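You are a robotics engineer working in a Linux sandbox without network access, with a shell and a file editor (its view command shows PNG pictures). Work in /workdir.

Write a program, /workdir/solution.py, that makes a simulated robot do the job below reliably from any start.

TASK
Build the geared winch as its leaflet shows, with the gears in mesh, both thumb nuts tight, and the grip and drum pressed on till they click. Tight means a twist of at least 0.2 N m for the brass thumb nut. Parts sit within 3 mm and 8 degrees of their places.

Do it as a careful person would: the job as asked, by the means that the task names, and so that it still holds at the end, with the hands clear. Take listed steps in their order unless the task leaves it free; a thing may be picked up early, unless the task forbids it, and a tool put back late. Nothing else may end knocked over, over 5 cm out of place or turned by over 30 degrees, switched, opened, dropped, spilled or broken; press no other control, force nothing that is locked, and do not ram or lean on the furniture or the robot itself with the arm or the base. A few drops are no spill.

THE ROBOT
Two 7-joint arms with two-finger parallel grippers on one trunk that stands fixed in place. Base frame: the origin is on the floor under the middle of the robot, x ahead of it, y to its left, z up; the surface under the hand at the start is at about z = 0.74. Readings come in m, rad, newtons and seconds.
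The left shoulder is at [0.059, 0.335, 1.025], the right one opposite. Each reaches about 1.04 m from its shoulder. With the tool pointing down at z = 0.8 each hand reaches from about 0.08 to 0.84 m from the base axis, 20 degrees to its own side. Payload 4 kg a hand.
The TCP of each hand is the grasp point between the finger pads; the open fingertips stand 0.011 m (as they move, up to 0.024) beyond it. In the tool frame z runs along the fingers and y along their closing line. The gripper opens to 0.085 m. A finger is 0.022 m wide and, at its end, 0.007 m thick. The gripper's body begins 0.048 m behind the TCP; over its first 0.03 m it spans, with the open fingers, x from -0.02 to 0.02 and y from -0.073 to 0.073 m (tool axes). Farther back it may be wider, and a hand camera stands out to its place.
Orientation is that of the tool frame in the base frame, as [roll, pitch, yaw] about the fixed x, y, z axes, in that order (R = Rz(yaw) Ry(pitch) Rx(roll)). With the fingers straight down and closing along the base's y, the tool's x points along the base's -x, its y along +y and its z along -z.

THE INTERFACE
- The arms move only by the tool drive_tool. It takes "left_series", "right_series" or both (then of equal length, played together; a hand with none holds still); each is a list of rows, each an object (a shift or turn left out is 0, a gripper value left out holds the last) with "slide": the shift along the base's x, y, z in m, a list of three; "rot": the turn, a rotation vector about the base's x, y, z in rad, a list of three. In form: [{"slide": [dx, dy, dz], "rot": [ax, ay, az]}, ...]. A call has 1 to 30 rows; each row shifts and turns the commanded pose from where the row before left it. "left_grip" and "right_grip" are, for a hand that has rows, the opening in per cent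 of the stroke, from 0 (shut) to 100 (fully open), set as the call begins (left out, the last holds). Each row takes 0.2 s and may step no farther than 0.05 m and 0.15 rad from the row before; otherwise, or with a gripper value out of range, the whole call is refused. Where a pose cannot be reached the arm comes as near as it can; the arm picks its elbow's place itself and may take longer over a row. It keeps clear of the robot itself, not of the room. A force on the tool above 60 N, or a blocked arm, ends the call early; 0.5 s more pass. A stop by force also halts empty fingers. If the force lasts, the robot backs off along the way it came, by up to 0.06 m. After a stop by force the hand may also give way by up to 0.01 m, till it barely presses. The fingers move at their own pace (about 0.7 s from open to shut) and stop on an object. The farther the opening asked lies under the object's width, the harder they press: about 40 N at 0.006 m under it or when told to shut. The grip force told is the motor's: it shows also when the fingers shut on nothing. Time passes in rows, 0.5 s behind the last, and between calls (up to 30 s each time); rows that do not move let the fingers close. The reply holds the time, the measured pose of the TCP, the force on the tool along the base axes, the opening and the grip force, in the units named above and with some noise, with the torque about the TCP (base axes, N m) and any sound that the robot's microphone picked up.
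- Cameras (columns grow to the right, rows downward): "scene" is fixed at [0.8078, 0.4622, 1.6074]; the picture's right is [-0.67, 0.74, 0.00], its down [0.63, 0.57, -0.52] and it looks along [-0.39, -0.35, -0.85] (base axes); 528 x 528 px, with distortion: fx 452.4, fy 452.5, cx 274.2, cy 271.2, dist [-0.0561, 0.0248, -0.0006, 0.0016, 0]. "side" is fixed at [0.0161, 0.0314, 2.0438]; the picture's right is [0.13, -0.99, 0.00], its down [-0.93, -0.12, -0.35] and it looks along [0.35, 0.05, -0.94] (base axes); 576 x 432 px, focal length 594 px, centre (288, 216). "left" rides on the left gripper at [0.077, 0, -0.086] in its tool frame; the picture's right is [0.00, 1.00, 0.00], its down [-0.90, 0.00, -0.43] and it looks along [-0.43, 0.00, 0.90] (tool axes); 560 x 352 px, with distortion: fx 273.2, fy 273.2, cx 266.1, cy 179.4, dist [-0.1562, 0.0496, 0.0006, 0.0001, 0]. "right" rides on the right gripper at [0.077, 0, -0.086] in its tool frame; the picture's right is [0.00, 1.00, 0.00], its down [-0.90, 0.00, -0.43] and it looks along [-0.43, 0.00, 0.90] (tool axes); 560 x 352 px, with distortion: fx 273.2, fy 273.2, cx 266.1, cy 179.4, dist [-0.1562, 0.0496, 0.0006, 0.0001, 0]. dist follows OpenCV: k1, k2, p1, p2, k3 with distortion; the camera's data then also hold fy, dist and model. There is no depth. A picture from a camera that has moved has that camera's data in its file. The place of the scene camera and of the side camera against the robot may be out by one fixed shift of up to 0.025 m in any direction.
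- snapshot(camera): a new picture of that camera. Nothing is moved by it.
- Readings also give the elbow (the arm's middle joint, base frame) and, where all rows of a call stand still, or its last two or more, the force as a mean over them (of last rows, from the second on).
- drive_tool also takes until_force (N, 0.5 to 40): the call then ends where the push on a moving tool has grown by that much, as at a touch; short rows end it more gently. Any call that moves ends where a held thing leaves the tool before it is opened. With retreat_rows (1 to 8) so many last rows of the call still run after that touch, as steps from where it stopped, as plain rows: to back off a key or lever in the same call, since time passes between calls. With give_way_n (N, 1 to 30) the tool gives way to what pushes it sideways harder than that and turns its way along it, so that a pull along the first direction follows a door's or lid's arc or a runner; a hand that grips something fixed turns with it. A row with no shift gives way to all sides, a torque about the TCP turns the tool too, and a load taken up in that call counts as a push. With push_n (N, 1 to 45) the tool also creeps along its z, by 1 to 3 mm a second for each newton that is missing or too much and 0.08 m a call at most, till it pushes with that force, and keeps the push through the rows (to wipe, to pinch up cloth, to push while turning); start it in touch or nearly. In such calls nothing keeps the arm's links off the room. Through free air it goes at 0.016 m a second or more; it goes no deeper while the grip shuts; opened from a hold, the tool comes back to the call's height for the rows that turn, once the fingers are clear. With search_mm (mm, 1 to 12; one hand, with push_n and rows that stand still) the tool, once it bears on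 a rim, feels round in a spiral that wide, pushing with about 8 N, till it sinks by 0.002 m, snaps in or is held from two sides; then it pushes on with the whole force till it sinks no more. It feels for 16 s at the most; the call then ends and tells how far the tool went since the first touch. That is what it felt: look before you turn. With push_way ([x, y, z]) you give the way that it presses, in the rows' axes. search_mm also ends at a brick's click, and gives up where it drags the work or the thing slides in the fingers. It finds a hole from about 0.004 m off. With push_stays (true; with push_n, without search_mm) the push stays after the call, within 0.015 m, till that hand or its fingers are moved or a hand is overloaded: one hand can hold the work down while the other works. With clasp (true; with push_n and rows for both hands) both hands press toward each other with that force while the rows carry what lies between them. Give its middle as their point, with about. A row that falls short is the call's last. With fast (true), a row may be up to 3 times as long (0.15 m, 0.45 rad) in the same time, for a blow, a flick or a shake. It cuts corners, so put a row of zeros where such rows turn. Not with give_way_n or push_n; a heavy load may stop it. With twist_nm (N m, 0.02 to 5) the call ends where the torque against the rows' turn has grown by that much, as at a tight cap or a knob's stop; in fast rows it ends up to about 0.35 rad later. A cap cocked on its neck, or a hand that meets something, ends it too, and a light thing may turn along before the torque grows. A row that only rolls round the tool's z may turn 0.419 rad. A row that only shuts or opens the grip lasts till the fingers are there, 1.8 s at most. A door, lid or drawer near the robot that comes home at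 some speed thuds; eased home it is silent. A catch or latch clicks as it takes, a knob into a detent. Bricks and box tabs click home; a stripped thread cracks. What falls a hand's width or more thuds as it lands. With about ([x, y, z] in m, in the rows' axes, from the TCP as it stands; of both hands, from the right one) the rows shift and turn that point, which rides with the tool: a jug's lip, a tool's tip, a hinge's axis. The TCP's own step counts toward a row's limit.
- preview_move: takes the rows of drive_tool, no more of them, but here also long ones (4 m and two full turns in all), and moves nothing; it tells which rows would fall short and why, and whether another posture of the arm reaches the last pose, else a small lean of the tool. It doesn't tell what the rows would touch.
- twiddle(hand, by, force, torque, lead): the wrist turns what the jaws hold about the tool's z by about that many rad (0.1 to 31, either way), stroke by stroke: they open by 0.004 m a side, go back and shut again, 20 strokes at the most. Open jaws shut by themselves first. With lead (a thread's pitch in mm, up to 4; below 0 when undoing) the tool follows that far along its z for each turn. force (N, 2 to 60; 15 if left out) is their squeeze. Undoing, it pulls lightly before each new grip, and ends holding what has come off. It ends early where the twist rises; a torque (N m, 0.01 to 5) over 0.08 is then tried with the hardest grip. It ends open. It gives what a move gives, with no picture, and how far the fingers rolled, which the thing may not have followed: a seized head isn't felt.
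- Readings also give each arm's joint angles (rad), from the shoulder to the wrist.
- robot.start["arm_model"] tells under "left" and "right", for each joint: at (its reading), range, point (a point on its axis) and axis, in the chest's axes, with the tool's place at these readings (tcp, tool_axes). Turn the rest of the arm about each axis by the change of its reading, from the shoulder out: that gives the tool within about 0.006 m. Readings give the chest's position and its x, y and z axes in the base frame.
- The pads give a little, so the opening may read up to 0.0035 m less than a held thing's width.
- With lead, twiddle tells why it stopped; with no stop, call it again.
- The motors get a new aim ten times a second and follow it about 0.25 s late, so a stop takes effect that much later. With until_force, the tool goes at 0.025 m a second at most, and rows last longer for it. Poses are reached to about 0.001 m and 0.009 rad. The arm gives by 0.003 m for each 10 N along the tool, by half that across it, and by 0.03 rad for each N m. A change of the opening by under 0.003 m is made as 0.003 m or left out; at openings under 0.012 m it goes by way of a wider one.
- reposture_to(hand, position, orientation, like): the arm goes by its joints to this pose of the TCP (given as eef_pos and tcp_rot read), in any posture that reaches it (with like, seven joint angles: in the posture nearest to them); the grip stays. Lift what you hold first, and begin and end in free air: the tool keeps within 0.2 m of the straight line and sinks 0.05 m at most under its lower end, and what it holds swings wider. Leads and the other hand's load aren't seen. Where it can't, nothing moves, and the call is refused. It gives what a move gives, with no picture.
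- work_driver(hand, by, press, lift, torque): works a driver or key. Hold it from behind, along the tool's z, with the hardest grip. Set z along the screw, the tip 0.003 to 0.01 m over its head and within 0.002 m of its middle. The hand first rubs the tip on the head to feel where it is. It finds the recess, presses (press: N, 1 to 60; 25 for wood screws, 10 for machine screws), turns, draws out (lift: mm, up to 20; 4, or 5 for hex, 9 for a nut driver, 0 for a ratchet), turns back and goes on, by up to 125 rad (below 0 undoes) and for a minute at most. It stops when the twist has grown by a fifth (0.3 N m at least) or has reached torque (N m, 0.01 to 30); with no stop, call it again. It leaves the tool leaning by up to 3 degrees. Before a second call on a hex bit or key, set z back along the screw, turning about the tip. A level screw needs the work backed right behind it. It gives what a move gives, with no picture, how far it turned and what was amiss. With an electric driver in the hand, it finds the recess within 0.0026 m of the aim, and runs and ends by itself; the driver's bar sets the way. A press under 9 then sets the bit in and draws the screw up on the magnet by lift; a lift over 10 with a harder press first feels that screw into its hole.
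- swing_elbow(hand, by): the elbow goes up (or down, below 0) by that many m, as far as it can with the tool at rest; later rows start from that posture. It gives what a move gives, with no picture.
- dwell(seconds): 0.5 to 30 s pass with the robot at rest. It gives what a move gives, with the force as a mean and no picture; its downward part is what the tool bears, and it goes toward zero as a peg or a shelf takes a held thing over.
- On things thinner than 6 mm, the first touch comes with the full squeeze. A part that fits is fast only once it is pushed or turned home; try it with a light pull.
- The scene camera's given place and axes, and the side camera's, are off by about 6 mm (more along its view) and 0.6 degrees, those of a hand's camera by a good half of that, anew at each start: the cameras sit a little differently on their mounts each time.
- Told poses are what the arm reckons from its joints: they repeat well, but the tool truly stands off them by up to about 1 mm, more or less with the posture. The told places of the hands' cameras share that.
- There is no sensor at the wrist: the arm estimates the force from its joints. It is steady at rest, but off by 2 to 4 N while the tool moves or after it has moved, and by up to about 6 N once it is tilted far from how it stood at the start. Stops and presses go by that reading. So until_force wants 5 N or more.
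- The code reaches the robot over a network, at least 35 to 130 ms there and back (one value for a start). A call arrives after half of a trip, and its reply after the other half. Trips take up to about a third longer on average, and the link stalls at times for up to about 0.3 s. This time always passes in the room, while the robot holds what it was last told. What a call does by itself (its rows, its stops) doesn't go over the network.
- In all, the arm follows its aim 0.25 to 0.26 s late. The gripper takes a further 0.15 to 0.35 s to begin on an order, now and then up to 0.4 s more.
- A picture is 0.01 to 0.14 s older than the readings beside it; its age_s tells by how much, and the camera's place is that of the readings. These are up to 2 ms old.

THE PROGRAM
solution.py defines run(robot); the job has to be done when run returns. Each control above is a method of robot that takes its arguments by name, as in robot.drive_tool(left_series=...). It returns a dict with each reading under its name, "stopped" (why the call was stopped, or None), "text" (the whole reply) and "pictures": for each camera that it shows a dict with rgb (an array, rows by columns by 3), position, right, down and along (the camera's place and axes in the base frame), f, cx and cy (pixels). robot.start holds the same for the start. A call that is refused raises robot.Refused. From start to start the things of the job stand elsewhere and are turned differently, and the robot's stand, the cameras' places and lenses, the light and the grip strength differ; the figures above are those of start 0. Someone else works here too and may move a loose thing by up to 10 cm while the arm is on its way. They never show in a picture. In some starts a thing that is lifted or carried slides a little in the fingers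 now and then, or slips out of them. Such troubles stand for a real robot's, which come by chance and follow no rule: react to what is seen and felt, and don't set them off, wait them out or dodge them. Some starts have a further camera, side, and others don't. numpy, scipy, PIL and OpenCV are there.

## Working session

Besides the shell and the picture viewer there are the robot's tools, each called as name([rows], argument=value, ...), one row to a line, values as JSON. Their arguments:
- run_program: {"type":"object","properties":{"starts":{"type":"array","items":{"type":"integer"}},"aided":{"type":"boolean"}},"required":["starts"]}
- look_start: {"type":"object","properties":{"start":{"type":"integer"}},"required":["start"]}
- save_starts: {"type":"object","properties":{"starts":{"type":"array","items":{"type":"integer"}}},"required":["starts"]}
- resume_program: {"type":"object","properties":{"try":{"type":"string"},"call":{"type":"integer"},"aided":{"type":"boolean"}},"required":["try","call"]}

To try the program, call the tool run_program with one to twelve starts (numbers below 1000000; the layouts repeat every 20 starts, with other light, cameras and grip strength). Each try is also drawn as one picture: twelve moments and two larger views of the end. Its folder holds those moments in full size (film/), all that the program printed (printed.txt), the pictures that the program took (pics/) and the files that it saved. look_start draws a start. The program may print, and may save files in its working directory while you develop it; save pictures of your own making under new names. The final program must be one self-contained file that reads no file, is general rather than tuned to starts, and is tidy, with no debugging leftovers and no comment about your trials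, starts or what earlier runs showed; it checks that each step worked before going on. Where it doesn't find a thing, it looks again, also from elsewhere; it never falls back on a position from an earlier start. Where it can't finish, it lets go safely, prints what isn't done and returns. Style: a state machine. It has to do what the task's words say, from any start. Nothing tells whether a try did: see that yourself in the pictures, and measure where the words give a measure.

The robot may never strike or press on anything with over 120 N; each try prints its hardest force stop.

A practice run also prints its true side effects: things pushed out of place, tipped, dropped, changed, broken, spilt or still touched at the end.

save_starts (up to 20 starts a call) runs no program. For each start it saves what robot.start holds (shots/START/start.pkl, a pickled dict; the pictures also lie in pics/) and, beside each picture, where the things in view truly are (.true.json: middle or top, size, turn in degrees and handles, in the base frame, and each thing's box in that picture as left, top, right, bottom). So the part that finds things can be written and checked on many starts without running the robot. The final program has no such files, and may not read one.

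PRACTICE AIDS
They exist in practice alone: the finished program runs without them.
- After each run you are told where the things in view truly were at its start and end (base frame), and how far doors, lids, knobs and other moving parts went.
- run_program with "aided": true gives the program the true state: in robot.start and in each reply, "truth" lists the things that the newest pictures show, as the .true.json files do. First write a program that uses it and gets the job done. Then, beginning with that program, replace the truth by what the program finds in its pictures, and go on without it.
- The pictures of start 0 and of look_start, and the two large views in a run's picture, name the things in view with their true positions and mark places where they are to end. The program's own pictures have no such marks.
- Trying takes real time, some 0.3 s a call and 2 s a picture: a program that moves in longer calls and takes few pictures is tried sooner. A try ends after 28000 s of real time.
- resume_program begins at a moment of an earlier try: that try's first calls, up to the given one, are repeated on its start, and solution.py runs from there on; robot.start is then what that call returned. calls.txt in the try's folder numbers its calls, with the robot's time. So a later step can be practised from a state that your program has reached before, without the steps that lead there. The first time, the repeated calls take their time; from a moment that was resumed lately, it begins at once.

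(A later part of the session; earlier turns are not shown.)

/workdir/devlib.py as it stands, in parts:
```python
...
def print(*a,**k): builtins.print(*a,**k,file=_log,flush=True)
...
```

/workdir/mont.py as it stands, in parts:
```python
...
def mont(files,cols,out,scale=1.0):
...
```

```bash
cd /workdir && ls && wc -l src/*.py && cat src/00_head.py src/10_kin.py src/20_view.py
```

```text
cal.pkl
devlib.py
dv.py
exp_data.py
mont.py
mount4.pkl
pics
runs
shots
solution.py
src
start0
t_cal.py
t_cal2.py
t_dims.py
truth.pkl
v
    9 src/00_head.py
   66 src/10_kin.py
   47 src/20_view.py
  186 src/30_solid.py
   16 src/40_kit.py
   74 src/42_plate.py
  398 total
import cv2
import numpy as np
from scipy import ndimage
from scipy.optimize import least_squares
from scipy.spatial.transform import Rotation

MM = 1e-3
UP = np.array([0.0, 0.0, 1.0])
HANDS = ("left", "right")


def unit(v):
    return np.asarray(v, float) / np.linalg.norm(v)


def turn(vector):
    return Rotation.from_rotvec(vector).as_matrix()


def turn_vector(matrix):
    return Rotation.from_matrix(matrix).as_rotvec()


def wrap(angle, period=2 * np.pi):
    return (angle + period / 2) % period - period / 2


def pointing_down(yaw):
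    """Tool axes with the fingers down; at yaw 0 the camera is on the robot's side."""
    return turn(UP * yaw) @ np.diag([-1.0, 1.0, -1.0])


class Kinematics:
    """Joint angles that put the tool at a pose with the elbow straight up."""

    def __init__(self, model, chest, tool_axes):
        self.at = np.array(model["at"])
        self.limits = np.array(model["range"])
        self.points = np.array(model["point"]) + chest
        self.axes = np.array([unit(a) for a in model["axis"]])
        self.tcp = np.array(model["tcp"]) + chest
        self.tool_axes = tool_axes
        tcp, self.upright, points, axes = self.forward(np.zeros(7))
        self.signs = np.sign(axes.sum(axis=1))
        self.shoulder = np.array([*points[0, :2], points[1, 2]])
        self.upper, self.fore, self.hand = np.diff([points[1, 2], points[3, 2], points[5, 2], tcp[2]])

    def forward(self, joints):
        rot, shift, points, axes = np.eye(3), np.zeros(3), [], []
        for point, axis, angle in zip(self.points, self.axes, joints - self.at):
            points.append(rot @ point + shift)
            axes.append(rot @ axis)
            rot = rot @ turn(axis * angle)
            shift = points[-1] - rot @ point
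        return rot @ self.tcp + shift, rot @ self.tool_axes, np.array(points), np.array(axes)

    def stretch(self, pos, rot):
        return np.linalg.norm(pos - self.hand * rot[:, 2] - self.shoulder)

    def solve(self, pos, rot, margin=0.12):
        wrist = pos - self.hand * rot[:, 2] - self.shoulder
        span = np.linalg.norm(wrist)
        bend = (span**2 - self.upper**2 - self.fore**2) / (2 * self.upper * self.fore)
        if abs(bend) > 0.955:
            return None
        elbow = np.arccos(bend)
        heading = np.arctan2(wrist[1], wrist[0])
        lift = np.arccos(wrist[2] / span) - np.arctan2(self.fore * np.sin(elbow), self.upper + self.fore * bend)
        rest = (turn(UP * heading) @ turn([0, lift + elbow, 0])).T @ rot @ self.upright.T
        roll = np.arctan(rest[1, 2] / rest[0, 2]) if abs(rest[0, 2]) > 1e-6 else 0.0
        rest = turn(-UP * roll) @ rest
        pitch, spin = np.arctan2(rest[0, 2], rest[2, 2]), np.arctan2(rest[1, 0], rest[1, 1])
        joints = np.array([heading, lift, 0.0, elbow, roll, pitch, spin]) * self.signs
        inside = (joints > self.limits[:, 0] + margin) & (joints < self.limits[:, 1] - margin)
        return joints if inside.all() else None


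class View:
    """A picture with its camera; `mount` corrects the told camera pose (shift and turn in camera axes)."""

    def __init__(self, picture, mount=np.zeros(6), position=None):
        self.rgb = np.asarray(picture["rgb"], np.float32)
        self.size = np.array(self.rgb.shape[1::-1])
        self.focal = np.array([picture["f"], picture.get("fy", picture["f"])])
        self.centre = np.array([picture["cx"], picture["cy"]])
        self.dist = np.array(picture.get("dist", np.zeros(5)), float)
        self.told_pos = np.array(picture["position"] if position is None else position, float)
        self.told_axes = Rotation.from_matrix(np.array([picture[k] for k in ("right", "down", "along")]).T).as_matrix()
        self.smooth = cv2.GaussianBlur(self.rgb, (0, 0), 0.6)
        self.correct(mount)

    def correct(self, mount):
        self.pos = self.told_pos + self.told_axes @ mount[:3]
        self.axes = self.told_axes @ turn(mount[3:])

    def project(self, points):
        local = (points - self.pos) @ self.axes
        depth = np.maximum(local[..., 2], 1e-4)
        x, y = np.clip(local[..., 0] / depth, -3, 3), np.clip(local[..., 1] / depth, -3, 3)
        k1, k2, p1, p2, k3 = self.dist
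        r2 = x * x + y * y
        gain = 1 + r2 * (k1 + r2 * (k2 + r2 * k3))
        bent = [x * gain + 2 * p1 * x * y + p2 * (r2 + 2 * x * x), y * gain + p1 * (r2 + 2 * y * y) + 2 * p2 * x * y]
        return np.stack(bent, -1) * self.focal + self.centre

    def rays(self, pixels):
        flat = ((np.asarray(pixels, float) - self.centre) / self.focal).reshape(-1, 1, 2)
        rule = (cv2.TERM_CRITERIA_COUNT, 20, 0)
        flat = cv2.undistortPointsIter(flat, np.eye(3), self.dist, None, None, rule).reshape(np.shape(pixels))
        return np.concatenate([flat, np.ones_like(flat[..., :1])], -1) @ self.axes.T

    def on_level(self, pixels, z):
        rays = self.rays(pixels)
        return self.pos + rays * ((z - self.pos[2]) / rays[..., 2:])

    def inside(self, pixels, border=2):
        return ((pixels > border) & (pixels < self.size - 1 - border)).all(-1)

    def sample(self, image, pixels):
        grid = pixels.reshape(-1, pixels.shape[-2], 2).astype(np.float32)
        values = cv2.remap(image, grid, None, cv2.INTER_LINEAR, borderMode=cv2.BORDER_REPLICATE)
        return values.reshape(pixels.shape[:-1] + image.shape[2:])
```

```bash
cd /workdir && cat src/30_solid.py src/40_kit.py src/42_plate.py
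```

```text
class Pose:
    def __init__(self, pos, rot=np.eye(3)):
        self.pos, self.rot = np.array(pos, float), rot

    def __matmul__(self, other):
        return Pose(self.apply(other.pos), self.rot @ other.rot)

    def apply(self, points):
        return np.asarray(points) @ self.rot.T + self.pos

    def inverse(self):
        return Pose(-self.pos @ self.rot, self.rot.T)

    def shifted(self, shift):
        return Pose(self.pos + shift, self.rot)

    @property
    def axis(self):
        return self.rot[:, 2]

    @property
    def tilt(self):
        return np.arccos(np.clip(self.axis[2], -1, 1))

    @property
    def heading(self):
        return np.arctan2(self.rot[1, 0] - self.rot[0, 1], self.rot[0, 0] + self.rot[1, 1])


def circle(radius, z, count, centre=(0.0, 0.0)):
    """Points and tangents of a level circle."""
    angle = (np.arange(count) + 0.5) * 2 * np.pi / count
    cos, sin, one = np.cos(angle), np.sin(angle), np.ones(count)
    return np.c_[centre[0] + radius * cos, centre[1] + radius * sin, z * one], np.c_[-sin, cos, 0 * one]


def line(start, end, count):
    start, end = np.array(start, float), np.array(end, float)
    return start + np.outer((np.arange(count) + 0.5) / count, end - start), np.tile(unit(end - start), (count, 1))


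def joined(pieces):
    return tuple(np.concatenate(column) for column in zip(*pieces))


def tooth_outline(radius, z, teeth):
    """Points and tangents on the flanks and tips of a gear with a tooth on its x axis."""
    tooth = np.array([[-3.0, -1.62, 1, 0.05], [-1.1, -1.1, 1, 0.45], [0, 0, 0, 1], [-1.1, 1.1, -1, 0.45],
                      [-3.0, 1.62, -1, 0.05]])
    points = np.c_[radius + tooth[:, 0] * MM, tooth[:, 1] * MM, np.full(5, z)]
    tangents = np.array([unit([a, b, 0]) for a, b in tooth[:, 2:]])
    spins = [turn(UP * 2 * np.pi * k / teeth) for k in range(teeth)]
    return joined((points @ spin.T, tangents @ spin.T) for spin in spins)


class Solid:
    """A round part: discs (bottom, top, radius, teeth) in mm, stacked on the z axis from its foot."""

    def __init__(self, discs, bore=0.0, reversible=False):
        self.discs = [(low * MM, high * MM, radius * MM, teeth) for low, high, radius, teeth in discs]
        self.bore, self.reversible = bore * MM, reversible
        self.height = self.discs[-1][1]
        self.radius = max(disc[2] for disc in self.discs)
        self.teeth = min((disc[3] for disc in self.discs if disc[3]), default=0)
        rims = []
        for low, high, radius, teeth in self.discs:
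            if teeth:
                rims.append(tooth_outline(radius, high, teeth))
            else:
                rims += [circle(radius, z, int(14 + 2 * radius / MM)) for z in (low, high)]
        if bore:
            rims += [circle(self.bore, z, 24) for z in (0.0, self.height)]
        self.rims = joined(rims)
        self.hull = np.concatenate([circle(radius, z, 32)[0] for low, high, radius, _ in self.discs
                                    for z in np.linspace(low, high, 2 + int((high - low) / (3 * MM)))])

    def hides(self, points, eye):
        """Which of the points the part itself covers, seen from the eye."""
        way = eye - points
        way[:, 2] += 1e-9
        hidden = np.zeros(len(points), bool)
        nearest = -(points[:, :2] * way[:, :2]).sum(1) / ((way[:, :2] ** 2).sum(1) + 1e-12)
        for low, high, radius, teeth in self.discs:
            ends = np.sort([(z - points[:, 2]) / way[:, 2] for z in (low + 0.05 * MM, high - 0.05 * MM)], axis=0)
            at = np.clip(nearest, np.maximum(ends[0], 0), ends[1])
            gap = np.linalg.norm(points[:, :2] + at[:, None] * way[:, :2], axis=1)
            hidden |= (ends[1] > 0) & (gap < radius - (0.5 if teeth else 0.02) * MM)
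        return hidden

    def contour(self, eye):
        """Points and tangents of the edges that an eye in the part's axes sees."""
        pieces = [self.rims]
        bearing, distance = np.arctan2(eye[1], eye[0]), np.hypot(eye[0], eye[1])
        for low, high, radius, teeth in self.discs:
            if not teeth and distance > 1.5 * radius:
                count = int((high - low) * distance / np.linalg.norm(eye) / (1.3 * MM))
                for angle in bearing + np.array([-1, 1]) * np.arccos(radius / distance) if count else ():
                    side = radius * np.array([np.cos(angle), np.sin(angle), 0])
                    pieces.append(line(side + UP * low, side + UP * high, count))
        points, tangents = joined(pieces)
        seen = ~self.hides(points, eye)
        return points[seen], tangents[seen]


class Sheet:
    """A flat face with round holes (y, radius) along its middle, in mm; its origin is the face's centre."""

    teeth = 1

    def __init__(self, width, length, holes=(), outline=True):
        self.half = np.array([width, length]) * MM / 2
        self.holes = np.array([[0, y * MM, 0] for y, _ in holes])
        pieces = [circle(radius * MM, 0.0, 32, (0, y * MM)) for y, radius in holes]
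        corners = np.array([[1, 1, 0], [-1, 1, 0], [-1, -1, 0], [1, -1, 0]]) * [*self.half, 0]
        if outline:
            pieces += [line(a, b, int(np.linalg.norm(a - b) / (5 * MM))) for a, b in zip(corners, np.roll(corners, 1, 0))]
        self.edges = joined(pieces)

    def contour(self, eye):
        return self.edges


def edges_in(view, shape, pose):
    """The shape's visible edge points in the room, their pixels and their normals in the picture."""
    points, tangents = shape.contour(pose.inverse().apply(view.pos))
    points = pose.apply(points)
    pixels = view.project(points)
    along = view.project(points + tangents @ pose.rot.T * 0.2 * MM) - pixels
    normals = along[:, ::-1] * [1, -1] / (np.linalg.norm(along, axis=1, keepdims=True) + 1e-9)
    seen = view.inside(pixels)
    return points[seen], pixels[seen], normals[seen]


def pixel_slopes(view, points):
    """How each point's pixel moves per metre along the base axes."""
    steps = np.eye(3) * 0.1 * MM
    return np.stack([view.project(points + s) - view.project(points - s) for s in steps], -1) / (0.2 * MM)


def nearest_edges(view, pixels, normals, reach):
    """Offset along each normal to the likeliest edge within reach (pixels), and how clear it is (0 to 1)."""
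    offsets = np.arange(-reach - 1, reach + 1.01, 0.5)
    colours = view.sample(view.smooth, pixels[:, None] + normals[:, None] * offsets[:, None])
    slope = np.linalg.norm(colours[:, 2:] - colours[:, :-2], axis=-1)
    before, here, after = slope[:, :-2], slope[:, 1:-1], slope[:, 2:]
    contrast = here / (colours[:, 2:-2].mean(-1) + 40)
    clear = contrast**2 / (contrast**2 + 0.09**2) * ((here >= before) & (here >= after))
    best = (np.sqrt(contrast) * clear * np.exp(-0.5 * (offsets[2:-2] / (0.6 * reach)) ** 2)).argmax(1)
    pick = (np.arange(len(best)), best)
    bend = np.minimum(before[pick] - 2 * here[pick] + after[pick], -1e-6)
    return offsets[2:-2][best] + np.clip(0.25 * (before[pick] - after[pick]) / bend, -0.3, 0.3), clear[pick]


def fit(shape, views, pose, slack, reaches=(3, 2, 2, 1.5, 1.5, 1.5)):
    """Move a pose until the shape's edges lie on the pictures' edges; returns it with the share that do.

    slack: how far it may stray, as shifts along and turns about the base axes.
    """
    moved, match = np.zeros(6), 0.0
    for reach in reaches:
        rows, offsets, clear = [], [], []
        for view in views:
            points, pixels, normals = edges_in(view, shape, pose)
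            if len(points):
                pull = np.einsum("ni,nij->nj", normals, pixel_slopes(view, points))
                rows.append(np.c_[pull, np.cross(points - pose.pos, pull)])
                for column, values in zip((offsets, clear), nearest_edges(view, pixels, normals, reach)):
                    column.append(values)
        if not rows:
            return pose, 0.0
        rows, offsets, clear = map(np.concatenate, (rows, offsets, clear))
        stiffness = np.diag(1 / np.asarray(slack, float) ** 2)
        if not shape.teeth:
            stiffness[3:, 3:] += 1e4 * np.outer(pose.axis, pose.axis)
        step = np.zeros(6)
        for _ in range(4):
            miss = offsets - rows @ step
            weight = clear / (1 + (miss / (0.3 * reach)) ** 2) ** 2
            step = np.linalg.solve(rows.T @ (rows * weight[:, None]) + stiffness,
                                   rows.T @ (weight * offsets) - stiffness @ moved)
        moved += step
        pose = Pose(pose.pos + step[:3], turn(step[3:]) @ pose.rot)
        match = np.mean(clear * np.exp(-0.5 * ((offsets - rows @ step) / 0.6) ** 2))
    return pose, match


TABLE_Z = 0.74
BOARD_Z = TABLE_Z + 9 * MM
PLATE_Z = BOARD_Z + 14 * MM
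AXLE_Y = (54.9, 18.3, -18.3, -54.9)
STUD_Y = (100.0, -100.0)
PLATE = Sheet(80, 232, [(y, 4.1) for y in AXLE_Y])
PLATE_HOLE = Sheet(0, 0, [(0, 4.1)], outline=False)
DRIVE_LABEL = np.array([-33.5, 55.0, 0]) * MM
BRIDGE = Sheet(28, 226, [(100, 4.55), (54.9, 7.6), (-54.9, 7.6), (-100, 4.55)])
BRIDGE_THICKNESS = 7 * MM
BOARD = Sheet(310, 760)
BOARD_ON_PLATE = Pose([-45 * MM, 0, BOARD_Z - PLATE_Z])
BRIDGE_ON_PLATE = Pose([-130 * MM, 0, 2 * MM])
RACK_ON_PLATE = [Pose(np.array([-135, y, -14]) * MM) for y in (164, 198, 232, 266)]


def level_grid(pose, half_x, half_y, step):
    """A grid of room points on the pose's xy plane."""
    xs, ys = np.arange(-half_x, half_x + step / 2, step), np.arange(-half_y, half_y + step / 2, step)
    return pose.apply(np.stack([*np.meshgrid(xs, ys, indexing="ij"), np.zeros((len(xs), len(ys)))], -1))


def hole_likeness(view, grid):
    """On a grid of 1 mm: how much darker an 8 mm spot is than all that lies round it."""
    pixels = view.project(grid)
    grey = view.sample(view.smooth.mean(2), pixels) + 10
    ring = np.zeros((17, 17), np.uint8)
    cv2.circle(ring, (8, 8), 8, 1)
    spot = cv2.GaussianBlur(grey, (0, 0), 1.8)
    return (1 - spot / cv2.erode(cv2.GaussianBlur(grey, (0, 0), 1.0), ring)) * view.inside(pixels, 8)


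def find_plate(view):
    """The base plate's pose from its row of four holes and its DRIVE label, or None."""
    grid = level_grid(Pose([0.55, 0, PLATE_Z]), 0.35, 0.45, MM)
    likeness = hole_likeness(view, grid)
    peaks = (likeness > 0.2) & (likeness == ndimage.maximum_filter(likeness, 9))
    spots = grid[peaks]
    span, best = (AXLE_Y[0] - AXLE_Y[-1]) * MM, (None, 0.25)
    for first, last in np.argwhere(abs(np.linalg.norm(spots[:, None] - spots, axis=-1) - span) < 5 * MM):
        row = np.linspace(spots[first], spots[last], 4)
        if np.linalg.norm(row[:, None] - spots, axis=-1).min(1).max() > 2.5 * MM:
            continue
        along = row[0] - row[-1]
        pose = Pose(row.mean(0), turn(UP * np.arctan2(-along[0], along[1])))
        labels = pose.apply([DRIVE_LABEL, -DRIVE_LABEL])
        colours = [view.sample(view.smooth, view.project(level_grid(Pose(p, pose.rot), 3 * MM, 12 * MM, MM)))
                   .mean((0, 1)) + 1 for p in labels]
        if colours[0][0] / colours[0][1] > 1.15 * colours[1][0] / colours[1][1]:
            pose, match = fit(PLATE, [view], pose, [5 * MM, 5 * MM, 10 * MM, 0.01, 0.01, 0.03], (4, 3, 3, 2, 1.5))
            best = max(best, (pose, match), key=lambda pair: pair[1])
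    return best[0]


def plate_hole_pixels(view, plate):
    """{hole's index: pixel of its centre} for the plate's holes that show clearly."""
    grid = level_grid(plate, 30 * MM, 85 * MM, MM)
    likeness = np.clip(hole_likeness(view, grid), 0, 0.4)
    votes = sum(likeness[15:46, 70 + round(y):101 + round(y)] for y in AXLE_Y)
    shift = (np.array([*np.unravel_index(votes.argmax(), votes.shape), 15]) - 15) * MM
    found = {}
    for index, hole in enumerate(plate.apply(PLATE.holes + shift)):
        pose, match = fit(PLATE_HOLE, [view], Pose(hole), [3 * MM, 3 * MM, 1e-6, 1e-6, 1e-6, 1e-6], (4, 3, 2, 2, 2))
        if match > 0.5 and view.inside(view.project(pose.pos), 12):
            found[index] = view.project(pose.pos)
    return found


def calibrate(views, plate):
    """The camera's mount and the plate's pose that explain all views, with the typical miss in pixels."""
    seen = [(view, plate_hole_pixels(view, plate)) for view in views]
    seen = [(view, holes) for view, holes in seen if len(holes) >= 3]
    if len(seen) < 5:
        return np.zeros(6), plate, np.inf

    def plate_at(x):
        return Pose([*(plate.pos[:2] + x[6:8] * MM), PLATE_Z + x[8] * MM], turn(UP * x[9] * MM) @ plate.rot)

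    def misses(x):
        holes = plate_at(x).apply(PLATE.holes)
        for view in views:
            view.correct(x[:6] * MM)
        pixel = [view.project(holes[list(found)]) - list(found.values()) for view, found in seen]
        return np.r_[np.concatenate(pixel).ravel(), x[:3] * 0.05, x[3:6] * 0.04, x[8] * 0.5]

    best = least_squares(misses, np.zeros(10))
    best = least_squares(misses, best.x, loss="soft_l1", f_scale=0.3)
    return best.x[:6] * MM, plate_at(best.x), np.sqrt(np.mean(misses(best.x)[:-7] ** 2))
```

```bash
cd /workdir && cat devlib.py exp_data.py dv.py mont.py t_cal.py t_dims.py; ls v runs
```

```text
import pickle,time,builtins
_log=open('log.txt','w')
def print(*a,**k): builtins.print(*a,**k,file=_log,flush=True)
np.set_printoptions(precision=4,suppress=True,linewidth=200)
def ori(yaw,pitch=0): return turn([0,0,np.radians(yaw)])@turn([0,np.radians(pitch),0])@pointing_down(0)
class Dev:
    def __init__(s,robot):
        s.robot=robot; s.r=robot.start; s.shots=[]
        m=robot.start.get('arm_model') or pickle.load(open('/workdir/shots/0/start.pkl','rb'))['arm_model']
        s.kin={h:Kinematics(m[h],np.array(s.r['chest position']),np.array(m[h]['tool_axes']).T) for h in HANDS}
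    def pose(s,h): return np.array(s.r[h+'_eef_pos']),Rotation.from_euler('xyz',s.r[h+'_tcp_rot']).as_matrix()
    def rep(s,tag,h,p,R):
        p1,R1=s.pose(h)
        print(tag,h,s.r['time'],np.array(p),'err',(p1-p)*1e3,turn_vector(R1@R.T).round(3),s.r['stopped'],s.r[h+'_ft_force'],s.r[h+'_joint angles'])
    def jump(s,h,p,R):
        p=np.array(p,float); q=s.kin[h].solve(p,R)
        if q is None: print('NO IK',h,p); return False
        try: s.r=s.robot.reposture_to(hand=h,position=p.tolist(),orientation=Rotation.from_matrix(R).as_euler('xyz').tolist(),like=q.tolist())
        except s.robot.Refused as e: print('REFUSED',e); return False
        s.rep('jump',h,p,R); return True
    def go(s,h,p,R=None,step=0.04,**kw):
        p0,R0=s.pose(h); R=R0 if R is None else R; d=np.array(p)-p0; w=turn_vector(R@R0.T)
        n=int(max(1,np.ceil(np.linalg.norm(d)/step),np.ceil(np.linalg.norm(w)/0.14)))
        rows=[{'slide':(d/n).tolist(),'rot':(w/n).tolist()}]*n
        for i in range(0,n,30):
            s.r=s.robot.drive_tool(**{h+'_series':rows[i:i+30]},**kw)
        s.rep('go',h,p,R)
    def still(s,h,n=1,**kw):
        s.r=s.robot.drive_tool(**{h+'_series':[{}]*n},**kw)
        print('still',s.r['time'],s.pose(h)[0],s.r[h+'_tcp_rot'],s.r[h+'_ft_force'],s.r[h+'_opening'],s.r['stopped'])
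    def snap(s,h,tag=''):
        q=s.robot.snapshot(camera=h)
        s.shots.append(dict(tag=tag,hand=h,pic=q['pictures'][h],pos=s.r[h+'_eef_pos'],rot=s.r[h+'_tcp_rot'],truth=q.get('truth'),opening=s.r[h+'_opening']))
        return q
    def save(s): pickle.dump(s.shots,open('shots.pkl','wb'))
def run(robot):
    d=Dev(robot); T=robot.start['truth']
    b=[t for t in T if t['name']=='winch bridge'][0]['centre']; P=np.array([b[0]+0.13,b[1],0])
    def shot(h,p,R,tag):
        if d.jump(h,p,R): d.still(h); d.snap(h,tag); return True
    def lean(h,p,yaw,back):
        k=d.kin[h]; out=unit((p-k.shoulder)*[1,1,0]); side=np.cross(UP,out)
        for a in (0,10,-10,20,-20,30,-30):
            R=turn(side*np.radians(a))@ori(yaw); q=p-back*R[:,2]
            if k.solve(q,R) is not None: return q,R
    sg={'left':1,'right':-1}
    park=lambda h:lean(h,P+[-0.05,sg[h]*0.36,0.76],180,0.24)
    for h in HANDS: shot(h,*park(h),'park')
    for h in HANDS:
        s=sg[h]; k=d.kin[h]
        c=P+[-0.02,s*0.03,0.763]
        shot(h,*lean(h,c,180,0.16),'plate')
        for y in (180,90,270): shot(h,*lean(h,c,y,0.09),'plate')
        for off,y,t in (([0,s*0.05,0],180,0),([-0.01,-s*0.03,0],180,20)): shot(h,c+off+UP*0.09,ori(y,t),'plate')
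        shot(h,c+UP*0.09,ori(180+s*90,-25),'plate')
        d.jump(h,*lean(h,c,180+s*90,0.16))
        for y,yaw in ((0.11,180+s*90),(0.33,180+s*90),(0.33,180-s*90),(0.11,180-s*90)):
            shot(h,*lean(h,P+[-0.03,s*y,0.76],yaw,0.2),'survey')
        yaws=[180-s*90,180+s*60]
        todo=[t for t in T if t['name'] not in('winch bridge','steel axle') and (t['name'].split()[0] in('red','green','blue','yellow'))==(h=='right')]
        todo.sort(key=lambda t:-(t['tilt']>0)-(t['foot_top_z'][0]<0.745)-np.random.rand()*0.9)
        todo=todo[:4 if h=='left' else 3]+([dict(name='rack',centre=list(P+[-0.135,0.215,0.77]))] if h=='left' else [])
        for t in todo:
            c=np.array(t['centre']); c[2]=0.755
            d.go(h,d.pose(h)[0]*[1,1,0]+UP*max(0.88,d.pose(h)[0][2]))
            ys=yaws if c[0]-P[0]<0.07 else [y if abs(y-180)>80 else 180+np.sign(y-180)*100 for y in yaws]
            l=lean(h,c,ys[0],0.13)
            if l: d.jump(h,*l)
            for y in ys:
                l=lean(h,c,y,0.09)
                if l: shot(h,*l,'close '+t['name']+' %.3f %.3f'%tuple(c[:2]))
            yaws=yaws[::-1]
        d.go(h,d.pose(h)[0]+[-0.02,0,0.06])
        d.jump(h,*park(h))
    d.save()
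import glob,pickle,sys
for f in sorted(glob.glob('/workdir/src/[0-4]*.py')): exec(compile(open(f).read(),f,'exec'))
from mont import mont
np.set_printoptions(precision=3,suppress=True,linewidth=200)
def mkview(s,mount):
    R=Rotation.from_euler('xyz',s['rot']).as_matrix()
    v=View(s['pic'],mount,np.array(s['pos'])+R@[0.077,0,-0.086]); v.shot=s; return v
def ortho(v,c,half,res,grid=10,U=(0,-1,0),W=(-1,0,0)):
    a=np.arange(-half[0],half[0],res); b=np.arange(-half[1],half[1],res)
    A,B=np.meshgrid(a,b); X=np.array(c)+A[...,None]*MM*np.array(U)+B[...,None]*MM*np.array(W)
    px=v.project(X); o=cv2.remap(v.rgb,px.astype(np.float32),None,cv2.INTER_CUBIC).clip(0,255)[...,::-1].astype(np.uint8).copy()
    for g in np.arange(-600,600,grid):
      for h in np.arange(-600,600,grid):
        if abs(g)<half[0] and abs(h)<half[1]: cv2.circle(o,(int(round((g+half[0])/res)),int(round((h+half[1])/res))),1,(255,0,255) if g and h else (255,255,0),-1)
    return o
def overlay(v,items,c,half=50,scale=4):
    px=v.project(np.array(c)); 
    A=np.array([[scale,0,(half-px[0])*scale],[0,scale,(half-px[1])*scale]])
    o=cv2.warpAffine(v.rgb,A,(int(2*half*scale),)*2,flags=cv2.INTER_CUBIC).clip(0,255)[...,::-1].astype(np.uint8).copy()
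    for sh,po in items:
        for p in edges_in(v,sh,po)[1]:
            q=A@[p[0],p[1],1]; cv2.circle(o,(int(q[0]*16),int(q[1]*16)),14,(255,0,255) ,-1,cv2.LINE_AA,4)
    return o
import sys,cv2,numpy as np
def mont(files,cols,out,scale=1.0):
    ims=[cv2.imread(f) if isinstance(f,str) else f for f in files]
    ims=[i for i in ims if i is not None]
    ims=[cv2.resize(i,None,fx=scale,fy=scale,interpolation=cv2.INTER_CUBIC if scale>1 else cv2.INTER_AREA) for i in ims]
    h=max(i.shape[0] for i in ims);w=max(i.shape[1] for i in ims)
    rows=(len(ims)+cols-1)//cols
    M=np.zeros((rows*h,cols*w,3),np.uint8)
    for k,i in enumerate(ims): M[k//cols*h:k//cols*h+i.shape[0],k%cols*w:k%cols*w+i.shape[1]]=i
    cv2.imwrite(out,M)
if __name__=='__main__':
    mont(sys.argv[4:],int(sys.argv[2]),sys.argv[1],float(sys.argv[3]))
exec(open('/workdir/dv.py').read())
import time
TT=pickle.load(open('truth.pkl','rb'))
if len(sys.argv)>1:
  for s in range(20):
    d=pickle.load(open(f'shots/{s}/start.pkl','rb')); b=np.array([t for t in TT[s] if t['name']=='winch bridge'][0]['centre'])+[0.13,0,0.002]
    out=[]
    for c in ('left','right'):
        t=time.time(); p=find_plate(View(d['pictures'][c])); out.append(None if p is None else (((p.pos-b)*1e3).round(0).tolist(),round(float(p.heading),3)))
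    print(s,out,round(time.time()-t,1))
CAL={}
for f in sorted(glob.glob('runs/00[56]*/shots.pkl')):
    s=int(f.split('start')[1].split('/')[0]); S=pickle.load(open(f,'rb'))
    b=np.array([t for t in TT[s%20] if t['name']=='winch bridge'][0]['centre'])+[0.13,0,0.002]
    for h in HANDS:
        V=[mkview(q,np.zeros(6)) for q in S if q['tag']=='plate' and q['hand']==h]
        p=find_plate(V[0]); m,p,e=calibrate(V,Pose(p.pos*[1,1,0]+UP*PLATE_Z,turn(UP*p.heading)))
        CAL[s,h]=(m,p.pos,p.heading)
        sv=[mkview(q,m) for q in S if q['tag']=='survey' and q['hand']==h]
        bo,mt=fit(BOARD,sv,p@BOARD_ON_PLATE,[3*MM,3*MM,1e-5,1e-5,1e-5,0.01])
        print(s,h[0],len(V),(m*1e3).round(1),((p.pos-b)*1e3).round(2),round(p.heading*1e3,1),round(e,2),'board',((bo.pos-(p@BOARD_ON_PLATE).pos)*1e3).round(1)[:2],round(bo.heading*1e3,1),round(mt,2))
pickle.dump(CAL,open('cal.pkl','wb'))
exec(open('/workdir/dv.py').read())
S=pickle.load(open('runs/004_start0/shots.pkl','rb')); M=pickle.load(open('mount4.pkl','rb'))
V=[mkview(s,M[s['hand'],'tcp']) for s in S]
G=Solid([(0,8,25.7,24),(8,17,13.9,12)],4.3)
cases=[('green',G,[0.571,-0.133],range(36,40)),('blue',G,[0.428,-0.079],range(40,44)),
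('yellow',Solid([(0,8,25.7,24),(8,22,7,0),(22,32,5,0)]),[0.501,-0.24],range(44,48)),
('grip',Solid([(0,16,15,0)]),[0.409,-0.21],range(48,52)),
('drum',Solid([(0,3,16,0),(3,19,10,0),(19,22,16,0)]),[0.345,-0.097],range(52,56)),
('pinion',Solid([(0,8,13.9,12),(8,40,7,0),(40,50,5,0)]),[0.635,0.001],[56,57,58,31]),]
ims=[]
for n,sh,xy,idx in cases:
    vs=[V[i] for i in idx]; best=None
    inits=[(ph,0,0) for ph in np.arange(0,30,3)] if sh.teeth else [(0,a,b) for a in(-6,0,6) for b in (-6,0,6)]
    for ph,a,b in inits:
        p,m=fit(sh,vs,Pose([xy[0]-0.001+a*MM,xy[1]+b*MM,0.749],turn(UP*np.radians(ph))),[.005,.005,.0003,.001,.001,.2],(4,4,3,3,2,2,1.5,1.5))
        if best is None or m>best[1]: best=p,m
    p,m=best; print(n,p.pos*1e3,np.degrees(p.heading)%30,m)
    ims+=[overlay(v,[(sh,p)],p.pos+UP*sh.height/2,55,4.2) for v in (vs[0],vs[3])]
mont(ims,4,'v/a.png')
runs:
002_start0
003_start0
004_start0
005_start24
006_start22
006_start26
006_start27
006_start28
006_start29
006_start30
006_start31
006_start32
006_start35
006_start36
006_start37

v:
a.png
b.png
```

View /workdir/start0/pics/000_scene.png

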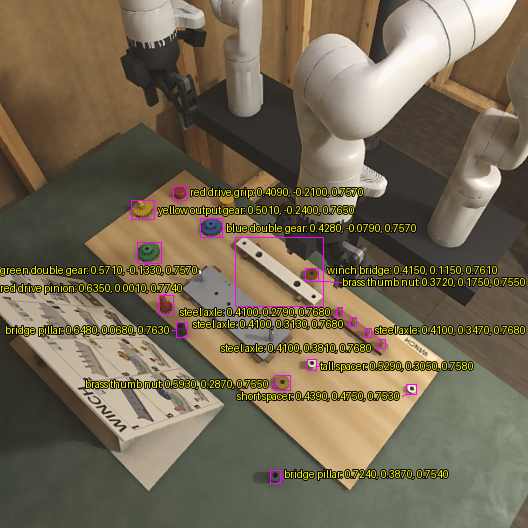

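```bash
cd /workdir && cat > t_s.py <<'E'
exec(open('/workdir/dv.py').read())
S=pickle.load(open(glob.glob('runs/00[56]_start%s/shots.pkl'%sys.argv[1])[0],'rb'))
mont([q['pic']['rgb'][...,::-1] for q in S if q['tag']=='survey'],3,'v/a.png')
E
python t_s.py 24; python - <<'E'
import pickle
T=pickle.load(open('/workdir/truth.pkl','rb'))
for t in T[0]: print(t)
E
```

```text
{'name': 'steel axle', 'centre': [0.41, 0.381, 0.768], 'size': [0.008, 0.008, 0.038], 'yaw': -90.0, 'tilt': 0, 'foot_top_z': [0.749, 0.787], 'box': [373, 60, 388, 69]}
{'name': 'steel axle', 'centre': [0.41, 0.347, 0.768], 'size': [0.008, 0.008, 0.038], 'yaw': -90.0, 'tilt': 0, 'foot_top_z': [0.749, 0.787], 'box': [344, 59, 358, 67]}
{'name': 'steel axle', 'centre': [0.41, 0.313, 0.768], 'size': [0.008, 0.008, 0.038], 'yaw': -90.0, 'tilt': 0, 'foot_top_z': [0.749, 0.787], 'box': [316, 59, 327, 67]}
{'name': 'steel axle', 'centre': [0.41, 0.279, 0.768], 'size': [0.008, 0.008, 0.038], 'yaw': -90.0, 'tilt': 0, 'foot_top_z': [0.749, 0.787], 'box': [287, 58, 296, 66]}
{'name': 'short spacer', 'centre': [0.439, 0.475, 0.753], 'size': [0.016, 0.015, 0.009], 'yaw': 92.0, 'tilt': 0, 'foot_top_z': [0.749, 0.758], 'box': [431, 84, 447, 98]}
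{'name': 'tall spacer', 'centre': [0.529, 0.305, 0.758], 'size': [0.016, 0.015, 0.018], 'yaw': -94.0, 'tilt': 0, 'foot_top_z': [0.749, 0.767], 'box': [301, 149, 314, 164]}
{'name': 'red drive pinion', 'centre': [0.635, 0.001, 0.774], 'size': [0.028, 0.028, 0.05], 'yaw': 75.0, 'tilt': 0, 'foot_top_z': [0.749, 0.799], 'box': [91, 211, 119, 241]}
{'name': 'green double gear', 'centre': [0.571, -0.133, 0.757], 'size': [0.051, 0.051, 0.017], 'yaw': 103.0, 'tilt': 0, 'foot_top_z': [0.749, 0.766], 'box': [4, 167, 39, 200]}
{'name': 'blue double gear', 'centre': [0.428, -0.079, 0.757], 'size': [0.051, 0.051, 0.017], 'yaw': -61.0, 'tilt': 0, 'foot_top_z': [0.749, 0.766], 'box': [-4, 66, 41, 109]}
{'name': 'yellow output gear', 'centre': [0.501, -0.24, 0.765], 'size': [0.051, 0.051, 0.032], 'yaw': -114.0, 'tilt': 0, 'foot_top_z': [0.749, 0.781]}
{'name': 'bridge pillar', 'centre': [0.724, 0.387, 0.754], 'size': [0.018, 0.017, 0.029], 'yaw': 171.0, 'tilt': 0, 'foot_top_z': [0.74, 0.769], 'box': [340, 254, 355, 275]}
{'name': 'bridge pillar', 'centre': [0.648, 0.068, 0.763], 'size': [0.018, 0.017, 0.029], 'yaw': 56.0, 'tilt': 0, 'foot_top_z': [0.749, 0.778], 'box': [138, 221, 157, 240]}
{'name': 'winch bridge', 'centre': [0.415, 0.115, 0.761], 'size': [0.226, 0.028, 0.007], 'yaw': -90.0, 'tilt': 0, 'foot_top_z': [0.758, 0.765], 'box': [62, 54, 248, 87]}
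{'name': 'brass thumb nut', 'centre': [0.372, 0.175, 0.755], 'size': [0.026, 0.025, 0.013], 'yaw': 160.0, 'tilt': 0, 'foot_top_z': [0.749, 0.762], 'box': [187, 15, 213, 42]}
{'name': 'brass thumb nut', 'centre': [0.593, 0.287, 0.755], 'size': [0.026, 0.025, 0.013], 'yaw': -178.0, 'tilt': 0, 'foot_top_z': [0.749, 0.762], 'box': [282, 189, 302, 208]}
{'name': 'red drive grip', 'centre': [0.409, -0.21, 0.757], 'size': [0.03, 0.03, 0.016], 'yaw': 78.0, 'tilt': 0, 'foot_top_z': [0.749, 0.765]}
```

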